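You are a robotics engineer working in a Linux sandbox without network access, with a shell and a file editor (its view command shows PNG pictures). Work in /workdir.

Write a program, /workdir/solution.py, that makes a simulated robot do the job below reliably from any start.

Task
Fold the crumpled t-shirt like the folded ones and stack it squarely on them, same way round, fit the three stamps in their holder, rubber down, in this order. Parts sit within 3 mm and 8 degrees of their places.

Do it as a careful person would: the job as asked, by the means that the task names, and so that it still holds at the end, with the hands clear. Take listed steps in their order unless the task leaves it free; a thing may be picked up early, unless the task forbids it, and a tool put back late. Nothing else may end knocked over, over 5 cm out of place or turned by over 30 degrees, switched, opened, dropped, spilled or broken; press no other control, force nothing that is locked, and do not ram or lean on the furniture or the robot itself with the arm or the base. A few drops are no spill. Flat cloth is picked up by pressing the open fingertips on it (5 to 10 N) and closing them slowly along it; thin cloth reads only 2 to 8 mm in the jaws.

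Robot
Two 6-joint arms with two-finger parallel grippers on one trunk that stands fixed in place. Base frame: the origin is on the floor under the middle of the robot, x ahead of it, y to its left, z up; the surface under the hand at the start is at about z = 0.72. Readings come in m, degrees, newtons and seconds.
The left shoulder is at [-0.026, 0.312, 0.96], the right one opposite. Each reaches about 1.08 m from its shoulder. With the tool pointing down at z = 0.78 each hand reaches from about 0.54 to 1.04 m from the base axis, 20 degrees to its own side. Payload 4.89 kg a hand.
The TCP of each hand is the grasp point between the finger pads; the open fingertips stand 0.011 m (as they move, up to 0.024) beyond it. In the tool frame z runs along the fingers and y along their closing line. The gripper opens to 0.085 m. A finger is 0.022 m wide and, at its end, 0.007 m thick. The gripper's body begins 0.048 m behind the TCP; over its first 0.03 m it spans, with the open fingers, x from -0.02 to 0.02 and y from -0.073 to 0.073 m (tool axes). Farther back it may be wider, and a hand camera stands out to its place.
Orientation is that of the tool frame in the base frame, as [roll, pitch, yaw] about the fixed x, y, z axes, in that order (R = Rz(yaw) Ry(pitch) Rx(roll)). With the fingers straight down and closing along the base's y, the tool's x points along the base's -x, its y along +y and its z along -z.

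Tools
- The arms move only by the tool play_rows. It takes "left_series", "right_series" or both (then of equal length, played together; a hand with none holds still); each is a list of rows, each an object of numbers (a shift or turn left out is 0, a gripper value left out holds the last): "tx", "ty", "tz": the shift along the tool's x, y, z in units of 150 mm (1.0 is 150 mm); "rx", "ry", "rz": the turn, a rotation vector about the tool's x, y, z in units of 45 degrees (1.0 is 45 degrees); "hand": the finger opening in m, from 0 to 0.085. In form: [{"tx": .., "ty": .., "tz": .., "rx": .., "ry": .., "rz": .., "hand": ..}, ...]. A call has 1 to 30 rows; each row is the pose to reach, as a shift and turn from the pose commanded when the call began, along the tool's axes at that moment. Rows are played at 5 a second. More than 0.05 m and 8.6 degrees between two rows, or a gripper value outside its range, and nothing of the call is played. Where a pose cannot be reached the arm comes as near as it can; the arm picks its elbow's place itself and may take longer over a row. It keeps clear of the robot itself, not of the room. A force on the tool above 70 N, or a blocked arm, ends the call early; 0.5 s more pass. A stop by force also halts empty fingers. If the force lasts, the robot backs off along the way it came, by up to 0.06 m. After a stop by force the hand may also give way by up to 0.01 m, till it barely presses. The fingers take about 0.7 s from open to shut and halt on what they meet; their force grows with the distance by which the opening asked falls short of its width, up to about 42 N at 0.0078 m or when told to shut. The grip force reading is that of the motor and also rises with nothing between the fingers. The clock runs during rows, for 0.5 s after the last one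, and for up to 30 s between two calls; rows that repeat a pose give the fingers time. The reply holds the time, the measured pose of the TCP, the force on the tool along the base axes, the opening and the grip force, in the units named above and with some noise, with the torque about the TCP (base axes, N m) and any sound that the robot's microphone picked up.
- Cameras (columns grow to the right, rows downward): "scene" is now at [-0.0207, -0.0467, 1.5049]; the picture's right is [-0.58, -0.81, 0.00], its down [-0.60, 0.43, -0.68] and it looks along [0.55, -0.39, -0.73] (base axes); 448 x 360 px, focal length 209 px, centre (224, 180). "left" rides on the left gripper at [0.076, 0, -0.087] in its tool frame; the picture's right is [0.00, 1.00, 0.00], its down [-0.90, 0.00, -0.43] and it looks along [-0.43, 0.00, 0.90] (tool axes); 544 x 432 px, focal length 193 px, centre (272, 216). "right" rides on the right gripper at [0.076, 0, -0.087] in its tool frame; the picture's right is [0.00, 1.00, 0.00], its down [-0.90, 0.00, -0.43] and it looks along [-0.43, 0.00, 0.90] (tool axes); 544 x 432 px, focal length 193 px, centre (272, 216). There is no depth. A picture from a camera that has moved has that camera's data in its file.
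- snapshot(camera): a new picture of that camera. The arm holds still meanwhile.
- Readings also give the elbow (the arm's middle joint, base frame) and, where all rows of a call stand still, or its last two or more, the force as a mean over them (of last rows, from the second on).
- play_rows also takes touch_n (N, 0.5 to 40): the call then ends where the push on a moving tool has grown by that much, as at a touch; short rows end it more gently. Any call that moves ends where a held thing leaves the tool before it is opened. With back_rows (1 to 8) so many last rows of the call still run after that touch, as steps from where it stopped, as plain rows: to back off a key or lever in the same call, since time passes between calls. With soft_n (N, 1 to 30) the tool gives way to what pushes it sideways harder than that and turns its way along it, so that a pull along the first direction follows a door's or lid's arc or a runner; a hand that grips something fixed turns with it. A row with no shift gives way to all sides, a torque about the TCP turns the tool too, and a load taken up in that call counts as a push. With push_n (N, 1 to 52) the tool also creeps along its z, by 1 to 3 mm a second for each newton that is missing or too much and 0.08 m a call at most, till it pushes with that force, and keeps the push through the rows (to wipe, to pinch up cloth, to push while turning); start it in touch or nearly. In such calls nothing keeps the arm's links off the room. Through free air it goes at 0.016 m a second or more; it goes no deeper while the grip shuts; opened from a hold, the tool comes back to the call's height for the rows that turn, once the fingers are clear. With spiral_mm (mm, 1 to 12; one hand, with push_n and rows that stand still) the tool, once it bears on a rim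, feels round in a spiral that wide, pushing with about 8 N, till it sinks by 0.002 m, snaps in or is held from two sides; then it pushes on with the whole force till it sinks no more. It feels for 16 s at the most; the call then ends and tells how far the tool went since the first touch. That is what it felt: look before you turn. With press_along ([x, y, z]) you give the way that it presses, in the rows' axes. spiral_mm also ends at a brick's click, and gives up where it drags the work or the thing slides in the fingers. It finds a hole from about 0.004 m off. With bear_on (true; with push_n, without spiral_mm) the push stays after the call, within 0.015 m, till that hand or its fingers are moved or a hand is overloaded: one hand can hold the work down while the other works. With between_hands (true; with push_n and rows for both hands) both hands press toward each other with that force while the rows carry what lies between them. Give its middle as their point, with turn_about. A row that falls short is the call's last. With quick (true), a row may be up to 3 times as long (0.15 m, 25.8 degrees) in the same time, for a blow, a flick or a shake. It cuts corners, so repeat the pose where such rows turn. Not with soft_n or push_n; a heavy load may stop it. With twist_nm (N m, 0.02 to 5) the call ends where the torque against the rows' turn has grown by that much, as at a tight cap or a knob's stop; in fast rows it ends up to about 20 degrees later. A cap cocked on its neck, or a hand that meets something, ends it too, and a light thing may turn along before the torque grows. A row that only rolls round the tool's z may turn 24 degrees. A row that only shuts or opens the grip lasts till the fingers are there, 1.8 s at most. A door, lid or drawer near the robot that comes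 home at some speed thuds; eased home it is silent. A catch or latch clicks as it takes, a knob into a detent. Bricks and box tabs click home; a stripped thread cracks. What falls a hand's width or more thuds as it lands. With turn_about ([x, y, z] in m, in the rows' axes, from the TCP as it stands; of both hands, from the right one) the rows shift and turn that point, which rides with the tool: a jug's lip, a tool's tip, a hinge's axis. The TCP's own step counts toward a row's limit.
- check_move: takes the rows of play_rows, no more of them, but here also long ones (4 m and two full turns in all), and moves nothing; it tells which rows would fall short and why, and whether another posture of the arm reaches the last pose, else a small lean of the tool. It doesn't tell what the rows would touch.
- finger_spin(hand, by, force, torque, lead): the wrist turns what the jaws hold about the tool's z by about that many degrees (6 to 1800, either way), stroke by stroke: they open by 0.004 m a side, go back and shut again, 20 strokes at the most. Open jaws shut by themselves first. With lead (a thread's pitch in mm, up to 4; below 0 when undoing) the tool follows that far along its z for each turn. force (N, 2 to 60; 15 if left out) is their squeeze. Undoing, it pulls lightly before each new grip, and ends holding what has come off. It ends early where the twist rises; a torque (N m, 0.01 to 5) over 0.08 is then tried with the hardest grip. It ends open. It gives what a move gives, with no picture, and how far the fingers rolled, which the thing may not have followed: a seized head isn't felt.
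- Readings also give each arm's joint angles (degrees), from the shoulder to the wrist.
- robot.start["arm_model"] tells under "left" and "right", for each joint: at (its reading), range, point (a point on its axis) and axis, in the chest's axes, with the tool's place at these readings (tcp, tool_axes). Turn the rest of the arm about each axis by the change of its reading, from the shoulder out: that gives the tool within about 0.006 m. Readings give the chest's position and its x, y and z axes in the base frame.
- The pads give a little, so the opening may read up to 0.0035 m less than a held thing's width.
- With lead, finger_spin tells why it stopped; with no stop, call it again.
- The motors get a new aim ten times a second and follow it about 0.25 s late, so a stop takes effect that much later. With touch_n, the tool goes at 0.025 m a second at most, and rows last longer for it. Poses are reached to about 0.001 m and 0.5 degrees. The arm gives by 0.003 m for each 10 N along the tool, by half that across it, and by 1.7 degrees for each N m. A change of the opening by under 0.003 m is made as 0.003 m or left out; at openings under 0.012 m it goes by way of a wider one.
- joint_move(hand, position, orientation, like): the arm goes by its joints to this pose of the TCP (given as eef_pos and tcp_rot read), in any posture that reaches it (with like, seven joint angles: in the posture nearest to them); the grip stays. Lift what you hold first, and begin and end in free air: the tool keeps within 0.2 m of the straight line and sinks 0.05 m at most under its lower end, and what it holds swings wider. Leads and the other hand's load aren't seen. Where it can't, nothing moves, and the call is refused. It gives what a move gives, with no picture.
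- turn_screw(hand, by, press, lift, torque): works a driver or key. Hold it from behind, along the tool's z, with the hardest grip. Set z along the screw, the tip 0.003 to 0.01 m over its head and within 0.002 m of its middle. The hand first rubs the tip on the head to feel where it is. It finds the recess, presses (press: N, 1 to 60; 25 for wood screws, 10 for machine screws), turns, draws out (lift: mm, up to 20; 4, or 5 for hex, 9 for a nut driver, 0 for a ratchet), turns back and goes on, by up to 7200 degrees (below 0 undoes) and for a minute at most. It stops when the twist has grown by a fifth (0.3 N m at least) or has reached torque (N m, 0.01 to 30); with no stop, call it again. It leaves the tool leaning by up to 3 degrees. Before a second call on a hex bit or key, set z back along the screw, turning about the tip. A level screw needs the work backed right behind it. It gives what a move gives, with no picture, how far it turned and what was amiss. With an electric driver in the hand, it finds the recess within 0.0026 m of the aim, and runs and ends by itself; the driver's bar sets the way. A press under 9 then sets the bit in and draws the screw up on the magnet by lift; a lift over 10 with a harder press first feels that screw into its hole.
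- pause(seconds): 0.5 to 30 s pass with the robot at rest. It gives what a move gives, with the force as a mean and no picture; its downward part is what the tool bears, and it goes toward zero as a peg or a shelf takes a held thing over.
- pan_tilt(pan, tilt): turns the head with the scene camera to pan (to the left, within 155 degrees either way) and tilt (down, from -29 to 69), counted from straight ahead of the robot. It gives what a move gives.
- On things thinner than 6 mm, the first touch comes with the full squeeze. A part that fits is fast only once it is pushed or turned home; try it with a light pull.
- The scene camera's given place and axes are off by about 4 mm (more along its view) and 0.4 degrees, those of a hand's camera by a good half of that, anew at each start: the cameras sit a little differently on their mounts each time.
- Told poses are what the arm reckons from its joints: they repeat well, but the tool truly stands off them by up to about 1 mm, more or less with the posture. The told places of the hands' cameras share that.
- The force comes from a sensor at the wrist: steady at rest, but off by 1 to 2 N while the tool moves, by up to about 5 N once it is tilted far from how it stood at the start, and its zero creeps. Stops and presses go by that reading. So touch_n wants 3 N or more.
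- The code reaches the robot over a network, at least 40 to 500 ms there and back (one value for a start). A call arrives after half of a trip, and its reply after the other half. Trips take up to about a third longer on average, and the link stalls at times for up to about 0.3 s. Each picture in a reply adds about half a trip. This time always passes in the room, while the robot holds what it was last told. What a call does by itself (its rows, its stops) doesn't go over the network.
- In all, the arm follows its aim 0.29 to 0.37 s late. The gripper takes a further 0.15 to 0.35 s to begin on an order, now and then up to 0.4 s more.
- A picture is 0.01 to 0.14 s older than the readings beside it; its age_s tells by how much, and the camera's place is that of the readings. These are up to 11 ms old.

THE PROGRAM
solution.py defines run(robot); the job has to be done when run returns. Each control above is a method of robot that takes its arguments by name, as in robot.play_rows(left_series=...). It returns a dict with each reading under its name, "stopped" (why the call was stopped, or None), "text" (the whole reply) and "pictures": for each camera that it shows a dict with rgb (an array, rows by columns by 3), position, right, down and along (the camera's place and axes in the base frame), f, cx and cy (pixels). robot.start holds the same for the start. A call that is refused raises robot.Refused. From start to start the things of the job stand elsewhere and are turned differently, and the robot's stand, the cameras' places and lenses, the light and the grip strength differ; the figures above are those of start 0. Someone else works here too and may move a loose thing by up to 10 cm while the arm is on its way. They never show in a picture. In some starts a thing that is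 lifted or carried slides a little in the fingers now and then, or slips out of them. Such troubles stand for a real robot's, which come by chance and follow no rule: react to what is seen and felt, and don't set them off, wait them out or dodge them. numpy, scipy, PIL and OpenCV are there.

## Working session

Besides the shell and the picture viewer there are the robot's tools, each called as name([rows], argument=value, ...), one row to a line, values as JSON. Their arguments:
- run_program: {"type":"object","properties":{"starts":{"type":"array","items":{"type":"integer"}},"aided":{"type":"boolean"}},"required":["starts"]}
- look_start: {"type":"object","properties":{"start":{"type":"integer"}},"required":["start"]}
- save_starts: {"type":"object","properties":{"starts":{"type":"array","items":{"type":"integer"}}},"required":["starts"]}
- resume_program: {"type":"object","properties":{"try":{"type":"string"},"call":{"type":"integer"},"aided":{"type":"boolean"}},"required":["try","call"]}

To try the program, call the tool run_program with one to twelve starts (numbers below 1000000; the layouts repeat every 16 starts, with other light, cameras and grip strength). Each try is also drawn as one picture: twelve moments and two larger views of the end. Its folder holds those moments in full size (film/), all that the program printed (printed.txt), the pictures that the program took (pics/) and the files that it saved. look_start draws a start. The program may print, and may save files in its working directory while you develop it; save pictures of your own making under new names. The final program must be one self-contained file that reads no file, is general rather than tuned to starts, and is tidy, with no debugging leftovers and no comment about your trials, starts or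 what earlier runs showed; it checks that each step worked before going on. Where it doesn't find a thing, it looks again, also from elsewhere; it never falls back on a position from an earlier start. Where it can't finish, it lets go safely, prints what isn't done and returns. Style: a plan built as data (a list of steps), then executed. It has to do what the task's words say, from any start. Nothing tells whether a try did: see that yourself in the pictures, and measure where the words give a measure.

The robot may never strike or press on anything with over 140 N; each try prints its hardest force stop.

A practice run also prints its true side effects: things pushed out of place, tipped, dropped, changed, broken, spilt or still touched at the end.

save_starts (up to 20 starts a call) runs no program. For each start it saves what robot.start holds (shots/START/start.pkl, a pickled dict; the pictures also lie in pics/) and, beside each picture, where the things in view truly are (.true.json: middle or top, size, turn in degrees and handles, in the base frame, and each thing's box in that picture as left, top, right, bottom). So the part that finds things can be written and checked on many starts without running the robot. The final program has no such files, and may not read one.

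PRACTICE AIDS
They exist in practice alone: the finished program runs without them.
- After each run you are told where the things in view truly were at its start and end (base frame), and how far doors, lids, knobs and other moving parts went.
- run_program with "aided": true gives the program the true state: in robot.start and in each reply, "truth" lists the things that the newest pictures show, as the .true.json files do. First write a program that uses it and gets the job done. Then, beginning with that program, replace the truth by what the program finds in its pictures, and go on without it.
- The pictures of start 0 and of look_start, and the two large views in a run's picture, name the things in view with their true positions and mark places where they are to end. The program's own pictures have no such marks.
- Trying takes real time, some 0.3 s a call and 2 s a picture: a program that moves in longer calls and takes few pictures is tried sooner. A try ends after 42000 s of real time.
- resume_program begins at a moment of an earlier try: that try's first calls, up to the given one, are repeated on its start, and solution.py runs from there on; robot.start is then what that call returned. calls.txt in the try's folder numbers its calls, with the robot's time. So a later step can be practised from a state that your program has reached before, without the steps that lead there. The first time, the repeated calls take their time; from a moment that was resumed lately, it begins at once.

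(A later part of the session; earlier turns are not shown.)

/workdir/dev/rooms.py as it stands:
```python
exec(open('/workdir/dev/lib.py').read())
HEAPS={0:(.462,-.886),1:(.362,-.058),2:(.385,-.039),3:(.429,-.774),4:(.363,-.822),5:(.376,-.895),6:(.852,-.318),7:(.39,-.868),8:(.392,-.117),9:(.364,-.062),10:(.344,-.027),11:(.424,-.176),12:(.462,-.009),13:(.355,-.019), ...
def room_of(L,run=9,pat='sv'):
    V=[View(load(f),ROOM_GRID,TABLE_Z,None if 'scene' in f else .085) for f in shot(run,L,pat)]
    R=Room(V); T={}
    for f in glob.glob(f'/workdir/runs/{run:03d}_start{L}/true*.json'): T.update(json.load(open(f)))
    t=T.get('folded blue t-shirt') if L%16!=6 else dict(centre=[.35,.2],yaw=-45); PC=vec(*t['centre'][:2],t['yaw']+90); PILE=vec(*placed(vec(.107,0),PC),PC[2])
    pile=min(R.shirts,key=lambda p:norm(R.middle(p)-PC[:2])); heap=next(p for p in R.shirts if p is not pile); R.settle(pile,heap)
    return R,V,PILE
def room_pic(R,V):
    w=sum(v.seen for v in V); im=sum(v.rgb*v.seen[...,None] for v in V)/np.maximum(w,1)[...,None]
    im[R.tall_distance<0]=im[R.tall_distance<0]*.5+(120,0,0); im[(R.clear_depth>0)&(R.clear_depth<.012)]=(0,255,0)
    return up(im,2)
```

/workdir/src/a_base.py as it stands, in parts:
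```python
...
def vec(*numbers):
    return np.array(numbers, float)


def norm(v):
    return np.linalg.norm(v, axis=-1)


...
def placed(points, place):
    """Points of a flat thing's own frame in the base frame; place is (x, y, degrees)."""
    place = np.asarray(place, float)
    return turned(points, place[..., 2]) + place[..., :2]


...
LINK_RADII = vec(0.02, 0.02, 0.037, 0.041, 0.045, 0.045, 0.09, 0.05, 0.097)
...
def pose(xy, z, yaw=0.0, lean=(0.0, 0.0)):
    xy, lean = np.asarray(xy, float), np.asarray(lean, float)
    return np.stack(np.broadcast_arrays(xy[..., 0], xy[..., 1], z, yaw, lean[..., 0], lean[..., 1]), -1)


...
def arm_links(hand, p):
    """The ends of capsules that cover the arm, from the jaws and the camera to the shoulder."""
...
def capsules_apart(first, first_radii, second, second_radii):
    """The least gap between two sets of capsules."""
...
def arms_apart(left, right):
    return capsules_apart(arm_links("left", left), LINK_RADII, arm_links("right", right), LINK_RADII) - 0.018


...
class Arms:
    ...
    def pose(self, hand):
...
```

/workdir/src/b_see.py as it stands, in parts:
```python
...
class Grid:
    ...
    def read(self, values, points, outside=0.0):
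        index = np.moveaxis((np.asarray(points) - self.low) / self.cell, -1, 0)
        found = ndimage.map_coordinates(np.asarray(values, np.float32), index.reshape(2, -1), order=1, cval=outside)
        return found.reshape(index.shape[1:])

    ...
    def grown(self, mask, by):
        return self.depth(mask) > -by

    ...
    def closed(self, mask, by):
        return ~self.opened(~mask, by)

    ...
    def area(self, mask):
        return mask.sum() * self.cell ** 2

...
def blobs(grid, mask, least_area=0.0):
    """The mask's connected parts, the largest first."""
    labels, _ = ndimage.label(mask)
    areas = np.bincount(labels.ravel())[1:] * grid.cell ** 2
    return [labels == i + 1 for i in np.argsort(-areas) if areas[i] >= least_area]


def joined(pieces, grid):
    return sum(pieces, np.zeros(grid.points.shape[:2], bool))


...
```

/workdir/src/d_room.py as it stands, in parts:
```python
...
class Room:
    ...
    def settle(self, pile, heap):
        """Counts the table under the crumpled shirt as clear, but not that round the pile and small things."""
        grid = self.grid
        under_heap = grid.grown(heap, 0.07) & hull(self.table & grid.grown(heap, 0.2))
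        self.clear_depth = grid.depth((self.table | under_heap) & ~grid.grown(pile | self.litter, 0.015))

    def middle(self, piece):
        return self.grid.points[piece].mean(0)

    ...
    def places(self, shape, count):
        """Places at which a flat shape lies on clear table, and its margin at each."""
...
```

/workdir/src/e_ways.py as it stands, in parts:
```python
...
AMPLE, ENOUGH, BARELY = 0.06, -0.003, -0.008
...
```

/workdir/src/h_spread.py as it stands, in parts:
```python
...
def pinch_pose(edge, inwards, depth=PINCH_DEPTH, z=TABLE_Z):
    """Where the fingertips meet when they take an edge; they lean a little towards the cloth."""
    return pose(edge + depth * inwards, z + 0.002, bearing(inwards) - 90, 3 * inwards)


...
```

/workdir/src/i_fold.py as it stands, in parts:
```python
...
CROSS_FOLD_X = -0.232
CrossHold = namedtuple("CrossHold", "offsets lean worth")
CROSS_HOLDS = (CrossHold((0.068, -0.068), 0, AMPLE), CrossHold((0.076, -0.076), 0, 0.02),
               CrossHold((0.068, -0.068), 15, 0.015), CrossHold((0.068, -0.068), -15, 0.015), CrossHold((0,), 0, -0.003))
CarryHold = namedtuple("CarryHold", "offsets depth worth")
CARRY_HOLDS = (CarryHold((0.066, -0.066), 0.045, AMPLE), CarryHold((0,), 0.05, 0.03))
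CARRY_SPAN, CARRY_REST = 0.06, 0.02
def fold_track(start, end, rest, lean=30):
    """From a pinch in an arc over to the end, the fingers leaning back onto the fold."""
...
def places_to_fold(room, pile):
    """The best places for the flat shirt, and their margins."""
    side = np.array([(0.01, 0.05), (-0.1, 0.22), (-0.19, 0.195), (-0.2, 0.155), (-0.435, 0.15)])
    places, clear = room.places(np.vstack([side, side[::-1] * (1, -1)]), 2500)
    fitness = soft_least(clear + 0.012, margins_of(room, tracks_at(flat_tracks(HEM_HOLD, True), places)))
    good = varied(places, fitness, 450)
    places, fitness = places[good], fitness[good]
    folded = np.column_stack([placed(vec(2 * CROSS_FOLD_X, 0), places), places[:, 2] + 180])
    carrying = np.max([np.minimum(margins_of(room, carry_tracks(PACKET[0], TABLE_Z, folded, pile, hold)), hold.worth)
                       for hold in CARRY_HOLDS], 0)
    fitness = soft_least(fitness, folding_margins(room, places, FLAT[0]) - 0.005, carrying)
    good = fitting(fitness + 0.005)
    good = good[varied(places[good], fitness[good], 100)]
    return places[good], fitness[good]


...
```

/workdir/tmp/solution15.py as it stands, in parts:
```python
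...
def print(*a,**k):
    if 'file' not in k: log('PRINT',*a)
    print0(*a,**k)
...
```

View /workdir/tmp/a.png

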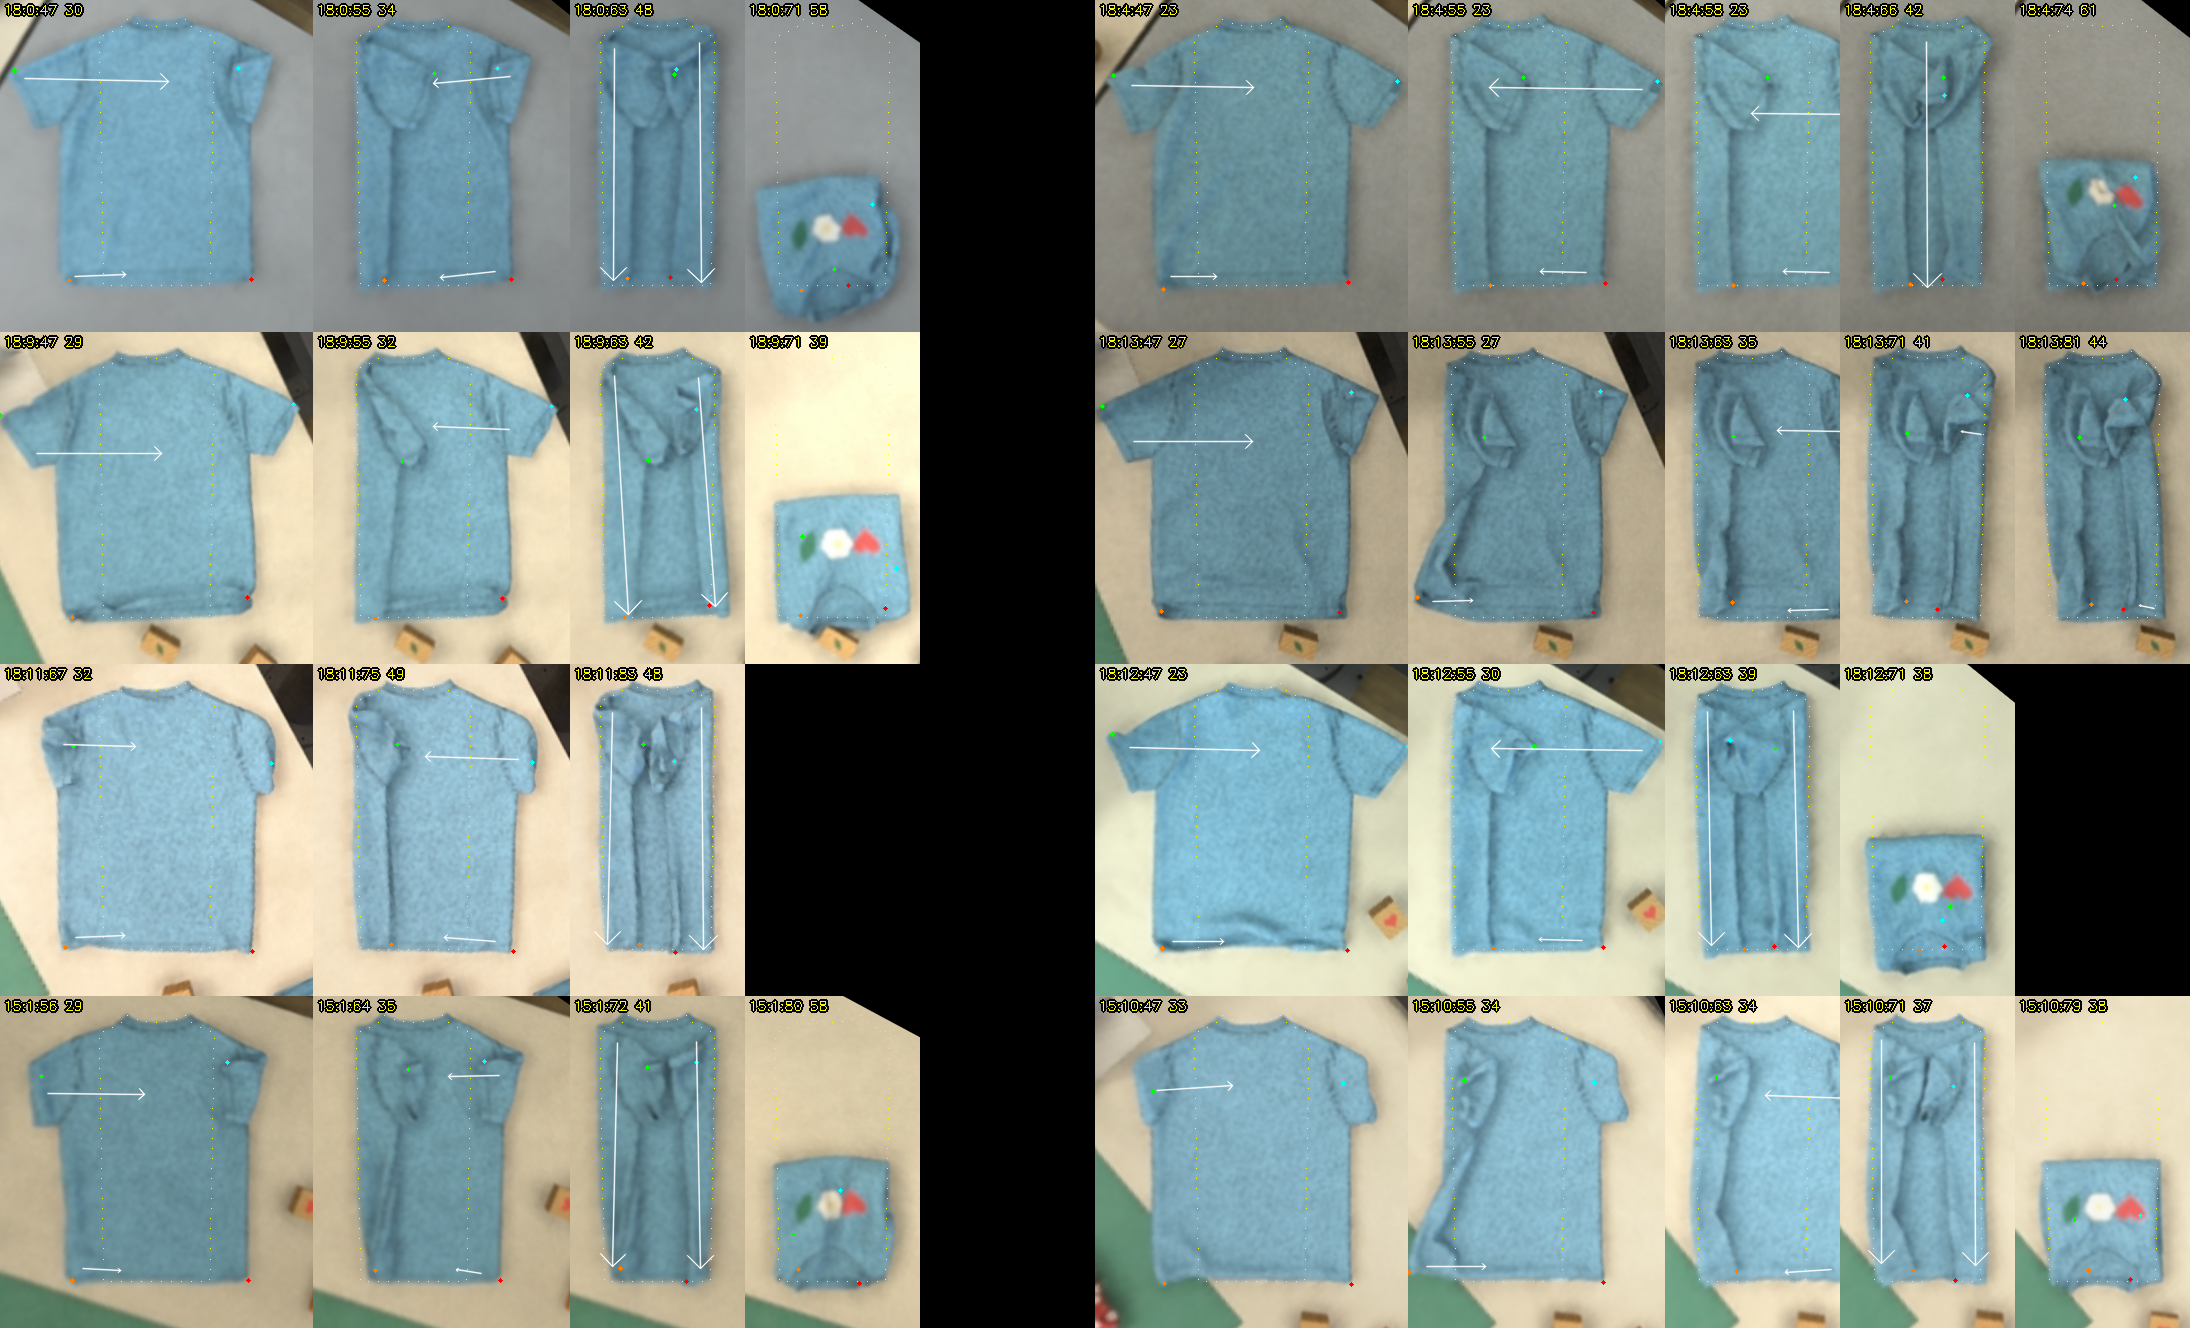

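```bash
cd /workdir && cat tmp/rp.py; grep -h 'survey places_to_fold' runs/018_start*/log.txt; grep -B8 -A3 'out of reach' runs/018_start4/log.txt | cut -c1-420 | head -30; sed -n '/^63 snap/,/^97 /p' runs/018_start13/log.txt | grep -E 'best_way|pinch.*push|find ' | cut -c1-200
```

```text
exec(open('/workdir/dev/rooms.py').read())
ims=[]
for L in map(int,sys.argv[1:]):
    R,V,P=room_of(L); pl,fit=places_to_fold(R,P); im=up(np.zeros((1,1,3))); 
    w=sum(v.seen for v in V); im=sum(v.rgb*v.seen[...,None] for v in V)/np.maximum(w,1)[...,None]
    im[R.tall_distance<0]=im[R.tall_distance<0]*.5+(120,0,0); im[(R.clear_depth>0)&(R.clear_depth<.008)]=(0,255,0); im=up(im,5)
    for k,col in ((0,(255,0,0)),(min(3,len(pl)-1),(0,0,255)),(len(pl)-1,(0,0,0))): dots(im,R.grid,placed(FLAT[0],pl[k]),col,5,1)
    print(L,len(pl)); print(np.column_stack([pl,fit*1000])[:14].round(3))
    ims.append(im[100:760,330:1000].copy())
save(ims,3)
  # survey places_to_fold [   0.364    0.195 -160.   ] [ 0.012 -0.005] cpu 39.6
  # survey places_to_fold [   0.3     -0.014 -150.   ] [0.008 0.004] cpu 43.7
  # survey places_to_fold [   0.3      0.066 -150.   ] [ 0.004 -0.005] cpu 45.6
  # survey places_to_fold [   0.379   -0.028 -110.   ] [-0.006 -0.018] cpu 43.3
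  # survey places_to_fold [   0.387    0.279 -170.   ] [ 0.008 -0.005] cpu 39.5
  # survey places_to_fold [   0.379   -0.028 -110.   ] [-0.005 -0.016] cpu 42.5
  # shirt_as find ['BODY'] 0.79 [   0.329    0.268 -158.608] area 0.82 print False cpu 0.3
  # shirt_as find [] 0.99 [   0.385    0.183 -137.904] area 0.82 print False cpu 0.4
  # shirt_as find ['HALF_OPEN'] 1.00 [   0.387    0.181 -143.819] area 0.82 print False cpu 0.4
  # shirt_as find ['HALF_OPEN'] 1.00 [   0.387    0.181 -143.819] area 0.82 print False cpu 0.4
  # shirt_as find [] 0.86 [   0.387    0.18  -143.728] area 0.82 print False cpu 0.5
  # shirt_as find ['STRIP'] 0.66 [   0.387    0.181 -144.566] area 0.82 print False cpu 0.4
  # fold_over best_way 0.009 rself@0.0:20,rfar@0.0:22 {'right': ([0.35, 0.42, 0.75, 36.18], [0.5, 0.21, 0.76, 36.18, -17.71, 24.21]), 'left': ([0.64, 0.52, 0.75, 36.18], [0.69, 0.45, 0.76, 36.18, -17.71, 24.21])} cpu 0.2
56 pinch left=19 right=19 real 30 t 185.9  l [0.6283, 0.5388, 0.8154] F[-0.4, -0.1, 0.3] g0.0404/0.0 r [0.3178, 0.3907, 0.8107] F[0.4, 0.3, -0.3] g0.04/0.1
      ['left hand out of reach, approached as far as the arm can: row 18 (row 18: the arm would meet the other arm; short by 0.011 m and 0.0 degrees)', 'right hand out of reach, approached as far as the arm can: row 18 (row 18: the arm would meet the other arm; short by 0.029 m and 0.0 degrees)']
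PRINT fold in the other side: a move ended early (out of reach)
57 look left=18 right=18 real 19 t 190.7  l [0.535, 0.3401, 1.2588] F[-0.1, 0.1, -0.1] g0.0852/0.0 r [0.0207, -0.7698, 1.2009] F[0.3, 0.6, -1.0] g0.04/0.1
58 snap left find_shirt-look 0.77 0.743
  # shirt_as find ['HALF_OPEN'] 1.00 [   0.387    0.181 -143.672] area 0.82 print False cpu 0.4
  # shirt_as find ['BODY'] 0.79 [   0.273    0.037 -128.078] area 0.76 print False cpu 0.3
  # shirt_as find [] 0.99 [   0.352   -0.004 -109.785] area 0.76 print False cpu 0.4
  # shirt_as find ['HALF_OPEN'] 1.00 [   0.354   -0.007 -113.828] area 0.76 print False cpu 0.4
  # shirt_as find ['HALF_OPEN'] 1.00 [   0.354   -0.007 -113.828] area 0.76 print False cpu 0.3
  # shirt_as find [] 0.88 [   0.354   -0.007 -114.078] area 0.76 print False cpu 0.4
  # shirt_as find ['STRIP'] 0.66 [   0.353   -0.008 -114.534] area 0.76 print False cpu 0.4
  # fold_over best_way -0.027 rself@0.0:-9,rtall@4.0:8 {'right': ([0.24, 0.14, 0.75, 66.17], [0.38, 0.09, 0.76, 75.11, -28.3, 9.94]), 'left': ([0.41, 0.42, 0.75, 66.17], [0.48, 0.39, 0.76, 66.17, -27.
  # fold_over best_way 0.003 rtall@4.0:11,rself@0.0:13 {'right': ([0.27, 0.17, 0.75, 66.17], [0.38, 0.12, 0.76, 66.17, -27.44, 12.12]), 'left': ([0.41, 0.42, 0.75, -113.83], [0.48, 0.39, 0.76, -113.83
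67 pinch left=8 right=8 push_=6 real 297 t 204.9  l [0.4092, 0.4194, 0.7459] F[-2.1, 0.3, 6.8] g0.0027/20.9 r [0.2725, 0.1737, 0.7475] F[-0.9, 1.1, 6.4] g0.0055/4.7
  # shirt_as find ['HALF_OPEN'] 0.87 [   0.343   -0.003 -123.662] area 0.56 print False cpu 0.4
  # shirt_as find [] 0.92 [   0.347   -0.004 -121.078] area 0.56 print False cpu 0.4
  # shirt_as find ['STRIP'] 1.00 [   0.36    -0.005 -112.209] area 0.56 print False cpu 0.4
  # fold_over best_way 0.058 lself@0.0:77,lnear@0.0:80 {'left': ([0.33, 0.15, 0.75, -112.21], [0.37, 0.13, 0.76, -112.21, -27.77, 11.34])} cpu 0.1
75 pinch left=8 push_=6 real 101 t 223.2  l [0.3272, 0.1493, 0.7477] F[-1.3, 1.0, 4.7] g0.0/16.9
77 pinch left=8 push_=6 real 269 t 228.5  l [0.335, 0.1457, 0.7477] F[-2.2, 0.7, 6.5] g0.0015/21.2
  # shirt_as find ['HALF_OPEN'] 0.87 [   0.341   -0.004 -122.596] area 0.54 print False cpu 0.3
  # shirt_as find [] 0.98 [   0.349   -0.007 -116.174] area 0.54 print False cpu 0.4
  # shirt_as find ['STRIP'] 1.00 [   0.348   -0.007 -115.545] area 0.54 print False cpu 0.4
  # fold_over best_way 0.069 lnear@0.0:85,lself@0.0:165 {'left': ([0.45, 0.4, 0.75, 64.46], [0.48, 0.38, 0.76, 64.46, -27.07, 12.94])} cpu 0.1
85 pinch left=8 push_=6 real 209 t 244.4  l [0.4452, 0.401, 0.7476] F[-2.5, 0.8, 6.3] g0.0025/21.1
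  # shirt_as find ['HALF_OPEN'] 0.80 [   0.341   -0.004 -126.341] area 0.54 print False cpu 0.4
  # shirt_as find [] 0.90 [   0.345   -0.005 -123.18 ] area 0.54 print False cpu 0.5
  # shirt_as find ['STRIP'] 1.00 [   0.346   -0.003 -116.808] area 0.54 print False cpu 0.4
  # shirt_as find ['STRIP'] 1.00 [   0.35    -0.006 -115.055] area 0.54 print False cpu 0.4
  # fold_over best_way 0.014 apart@0.0:16,rfar@4.0:31 {'right': ([0.43, 0.0, 0.75, 154.94], [0.59, 0.34, 0.77, 154.11, 2.43, 9.5]), 'left': ([0.31, 0.06, 0.75, -25.06], [0.46, 0.41, 0.77, -24.23, -0.8
93 pinch left=8 right=8 push_=6 real 458 t 262.9  l [0.3072, 0.0584, 0.7459] F[-0.4, 1.0, 8.0] g0.0053/5.2 r [0.4296, 0.0033, 0.7477] F[-1.3, -0.4, 7.8] g0.004/21.0
```

```bash
cd /workdir && cat > tmp/t8.py <<'E'
exec(open('/workdir/dev/rooms.py').read())
src=open('/workdir/src/i_fold.py').read().replace('(-0.2, 0.155), (-0.435, 0.15)])','(-0.2, 0.155), (-0.435, 0.15), (-0.485, 0.08)])'); exec(src)
for L in map(int,sys.argv[1:]):
    R,V,P=room_of(L); out=[]
    for k in (0,1):
        if k:
            pile=min(R.shirts,key=lambda p:norm(R.middle(p)-P[:2])); heap=next(p for p in R.shirts if p is not pile)
            small=joined([b for b in blobs(R.grid,R.litter&~R.grid.grown(joined(R.holders,R.grid),.02)) if R.grid.area(b)<.006],R.grid)
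            print('  litter',[(R.middle(b).round(2).tolist(),round(R.grid.area(b),4)) for b in blobs(R.grid,small,.0005)])
            R.litter&=~small; R.table|=R.grid.grown(small,.05)&R.grid.closed(R.table,.08)&~R.grid.grown(joined(R.holders,R.grid),.01); R.settle(pile,heap)
        pl,fit=places_to_fold(R,P); print(L,k,np.column_stack([pl,fit*1000])[[0,1,2,5]].round(3).tolist())
E
(python tmp/t8.py 9 10 > tmp/o1.txt &  python tmp/t8.py 13 1 > tmp/o2.txt; wait); cat tmp/o1.txt tmp/o2.txt
python - <<'E'
exec(open('/workdir/dev/lib.py').read())
l=pose((0.6283,0.5388),.8154,36.18,(0,0)); r=pose((.3178,.3907),.8107,36.18,(0,0))
for dl in ((0,0),):
  for lean in ((0,0),(2,-2.4),(-10,-7),(10,7)):
    r[4:]=lean; A,B=arm_links('left',l),arm_links('right',r)
    print(lean,arms_apart(l,r),[(i,j,round(float(capsules_apart(A[i:i+1],LINK_RADII[i:i+1],B[j:j+1],LINK_RADII[j:j+1]))-.018,3)) for i in range(9) for j in range(9) if capsules_apart(A[i:i+1],LINK_RADII[i:i+1],B[j:j+1],LINK_RADII[j:j+1])<.07])
print(open('/workdir/runs/018_start4/calls.txt').read().split('\n')[54:57])
E
```

```text
9 0 [[0.605, 0.038, -50.0, -11.981], [0.436, -0.081, -90.0, -12.132], [0.27, -0.013, -140.0, -12.267], [0.286, -0.013, -140.0, -13.204]]
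  litter [([0.52, 0.75], np.float64(0.0026)), ([0.37, -0.94], np.float64(0.0024)), ([0.42, 0.52], np.float64(0.0022)), ([1.23, 1.1], np.float64(0.0022)), ([1.23, 1.23], np.float64(0.002)), ([1.06, -0.23], np.float64(0.0019)), ([1.23, 1.16], np.float64(0.0018)), ([1.15, 1.1], np.float64(0.0017)), ([0.55, 0.42], np.float64(0.0017)), ([0.32, -0.93], np.float64(0.0013)), ([0.97, -1.2], np.float64(0.0008)), ([1.14, 0.75], np.float64(0.0008)), ([1.28, 1.28], np.float64(0.0007)), ([1.29, 1.22], np.float64(0.0006)), ([1.28, 1.16], np.float64(0.0006)), ([0.88, -0.19], np.float64(0.0006)), ([1.29, 1.09], np.float64(0.0006)), ([0.69, -0.65], np.float64(0.0005))]
9 1 [[0.395, 0.102, -130.0, 4.6], [0.413, 0.078, -120.0, 4.49], [0.318, 0.115, -140.0, 4.24], [0.413, 0.062, -120.0, 4.096]]
10 0 [[0.365, -0.002, -120.0, -0.087], [0.347, 0.006, -130.0, -0.377], [0.349, -0.018, -120.0, -0.113], [0.331, 0.006, -130.0, -2.028]]
  litter [([0.94, -1.25], np.float64(0.004)), ([1.21, 1.19], np.float64(0.0022)), ([1.2, 1.05], np.float64(0.0019)), ([1.21, 1.12], np.float64(0.0019)), ([0.47, 0.62], np.float64(0.0019)), ([1.12, 0.71], np.float64(0.0019)), ([0.61, 0.47], np.float64(0.0019)), ([1.13, 1.05], np.float64(0.0017)), ([1.28, 1.25], np.float64(0.0015)), ([0.47, 0.74], np.float64(0.0015)), ([1.28, 1.12], np.float64(0.0014)), ([1.28, 1.18], np.float64(0.0013)), ([1.01, -0.28], np.float64(0.001)), ([1.28, 1.05], np.float64(0.001)), ([1.08, 0.64], np.float64(0.0008)), ([0.94, 0.1], np.float64(0.0008))]
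10 1 [[0.318, 0.083, -140.0, 3.939], [0.365, -0.002, -120.0, 3.082], [0.347, 0.022, -130.0, 2.577], [0.294, 0.117, -150.0, 1.854]]
13 0 [[0.286, 0.019, -140.0, -8.918], [0.286, 0.035, -140.0, -9.177], [0.246, 0.085, -150.0, -11.711], [0.246, 0.069, -150.0, -12.824]]
  litter [([0.88, -1.27], np.float64(0.0039)), ([0.95, -1.19], np.float64(0.0038)), ([1.27, 1.25], np.float64(0.0024)), ([0.59, 0.49], np.float64(0.0023)), ([1.26, 1.18], np.float64(0.0021)), ([1.18, 1.12], np.float64(0.0021)), ([0.53, 0.75], np.float64(0.0021)), ([1.07, -0.23], np.float64(0.0019)), ([1.26, 1.12], np.float64(0.0019)), ([0.47, 0.45], np.float64(0.0018)), ([0.98, 0.11], np.float64(0.0017)), ([1.17, 0.76], np.float64(0.0011)), ([0.89, -0.19], np.float64(0.0007)), ([1.28, -0.27], np.float64(0.0006)), ([1.29, -0.24], np.float64(0.0006))]
13 1 [[0.395, 0.102, -130.0, 4.661], [0.413, 0.078, -120.0, 4.66], [0.379, 0.102, -130.0, 4.455], [0.334, 0.147, -140.0, 2.804]]
1 0 [[0.31, 0.069, -150.0, 5.693], [0.365, -0.066, -120.0, 4.779], [0.334, 0.035, -140.0, 4.592], [0.31, 0.085, -150.0, 5.247]]
  litter [([1.26, 1.15], np.float64(0.0049)), ([0.52, 0.67], np.float64(0.0028)), ([1.23, 1.07], np.float64(0.0027)), ([0.52, 0.53], np.float64(0.0026)), ([1.07, -0.33], np.float64(0.0026)), ([0.48, 0.44], np.float64(0.0021)), ([1.17, 0.68], np.float64(0.0019)), ([0.72, -0.37], np.float64(0.0012)), ([1.28, 1.07], np.float64(0.0009))]
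1 1 [[0.381, -0.05, -120.0, 7.08], [0.318, 0.035, -140.0, 6.532], [0.363, -0.01, -130.0, 6.277], [0.334, 0.051, -140.0, 6.238]]
(0, 0) -0.01242399439254099 [(7, 2, 0.032), (7, 3, -0.008), (7, 4, -0.012), (8, 1, 0.021), (8, 3, 0.025), (8, 4, 0.021)]
(2, -2.4) -0.02084649685107051 [(7, 2, 0.031), (7, 3, -0.017), (7, 4, -0.021), (8, 1, 0.019), (8, 3, 0.02), (8, 4, 0.016)]
(-10, -7) 0.017503362505453163 [(7, 3, 0.022), (7, 4, 0.018), (8, 1, 0.039)]
(10, 7) -0.029582996976682523 [(7, 2, -0.017), (7, 3, -0.026), (7, 4, -0.03), (8, 1, 0.011), (8, 2, 0.033), (8, 3, -0.018), (8, 4, -0.022)]
['55 177.4 s snapshot', '56 185.9 s play_rows', '57 190.7 s play_rows']
```

```bash
cd /workdir && cat > tmp/t9.py <<'E'
exec(open('/workdir/dev/rooms.py').read())
def hem_tracks(outline, hold):
    tracks=[]
    for y in hold.offsets:
        start=pinch_pose(vec(-.425,y),vec(1,0)); tracks.append(fold_track(start,vec(-.06,start[1]),.023,15))
        tracks[-1][1:, 5] += hold.lean * vec(0.5, 1, 1, 1) - 6 * np.sign(y)
    return tracks
src=open('/workdir/src/i_fold.py').read().replace('np.column_stack([placed(vec(2 * CROSS_FOLD_X, 0), places), places[:, 2] + 180])','places').replace(', CrossHold((0,), 0, -0.003)','').replace('CarryHold((0.066, -0.066), 0.045, AMPLE), CarryHold((0,), 0.05, 0.03)','CarryHold((0,), 0.05, 0.06),')
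exec(src); cross_tracks=hem_tracks
for L in map(int,sys.argv[1:]):
    R,V,P=room_of(L); pl,fit=places_to_fold(R,P); print(L,len(pl),np.column_stack([pl,fit*1000])[[0,1,2,min(len(pl)-1,8)]].round(3).tolist(),flush=True)
E
(python tmp/t9.py 9 10 0 6 14 > tmp/o1.txt 2>&1 &  python tmp/t9.py 13 1 4 11 8 > tmp/o2.txt 2>&1; wait); cat tmp/o1.txt tmp/o2.txt
```

```text
9 43 [[0.273, 0.003, -140.0, -12.274], [0.668, 0.082, -30.0, -13.349], [0.399, -0.053, -100.0, -13.461], [0.299, -0.007, -130.0, -16.878]]
10 44 [[0.268, 0.082, -150.0, -1.391], [0.289, 0.035, -140.0, -2.06], [0.236, 0.147, -160.0, -2.506], [0.289, 0.051, -140.0, -7.691]]
0 65 [[0.32, 0.268, -180.0, 8.792], [0.38, 0.389, 160.0, 8.67], [0.323, 0.257, 170.0, 8.255], [0.304, 0.236, -180.0, 7.3]]
6 13 [[0.635, 0.18, 110.0, -20.158], [0.703, 0.189, 100.0, -20.692], [0.687, 0.205, 100.0, -21.273], [0.515, -0.089, -170.0, -30.907]]
14 20 [[0.379, -0.124, -110.0, -3.096], [0.415, -0.133, -100.0, -5.578], [0.299, 0.239, 130.0, -6.684], [0.299, -0.103, -130.0, -13.155]]
13 42 [[0.436, -0.056, -90.0, -11.753], [0.273, 0.019, -140.0, -12.172], [0.252, 0.098, -150.0, -12.535], [0.452, -0.056, -90.0, -15.721]]
1 99 [[0.284, 0.05, -150.0, 7.502], [0.268, 0.115, -160.0, 5.922], [0.362, -0.076, -120.0, 5.179], [0.395, -0.108, -110.0, 4.487]]
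4 37 [[0.38, 0.373, 160.0, 8.994], [0.355, 0.337, 170.0, 7.652], [0.38, 0.389, 160.0, 8.229], [0.339, 0.337, 170.0, 2.974]]
11 100 [[0.316, -0.014, -150.0, 10.314], [0.3, 0.051, -160.0, 9.428], [0.3, -0.014, -150.0, 9.77], [0.316, 0.002, -150.0, 8.547]]
8 85 [[0.427, -0.124, -110.0, 5.699], [0.41, -0.124, -120.0, 5.405], [0.3, -0.046, -150.0, 5.136], [0.284, 0.019, -160.0, 2.596]]
```

```bash
cd /workdir; wc -l src/*.py dev/*.py; cat dev/build.sh
```

```text
   306 src/a_base.py
   133 src/b_see.py
    95 src/c_parts.py
   173 src/c_shirt.py
    85 src/d_room.py
   198 src/e_ways.py
   127 src/f_worker.py
    92 src/g_find.py
   246 src/h_spread.py
   185 src/i_fold.py
    82 src/j_stamps.py
    40 src/k_plan.py
    19 dev/caps.py
    74 dev/dbg.py
    18 dev/e1.py
    56 dev/e10.py
    46 dev/e11.py
     9 dev/e2.py
    40 dev/e3.py
    28 dev/e4.py
   163 dev/e5.py
    18 dev/e6.py
     3 dev/e7.py
    37 dev/e8.py
    37 dev/e9.py
    27 dev/folds.py
    22 dev/lib.py
    76 dev/lib0.py
    70 dev/mock.py
    14 dev/mont.py
    13 dev/rooms.py
    21 dev/seq.py
    21 dev/stack.py
    23 dev/stk.py
    20 dev/vw.py
    10 dev/zoom.py
  2627 total
#!/bin/sh
cd /workdir; cat src/*.py "$@" > solution.py; python -c "import ast;ast.parse(open('solution.py').read())"; wc -l solution.py
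```

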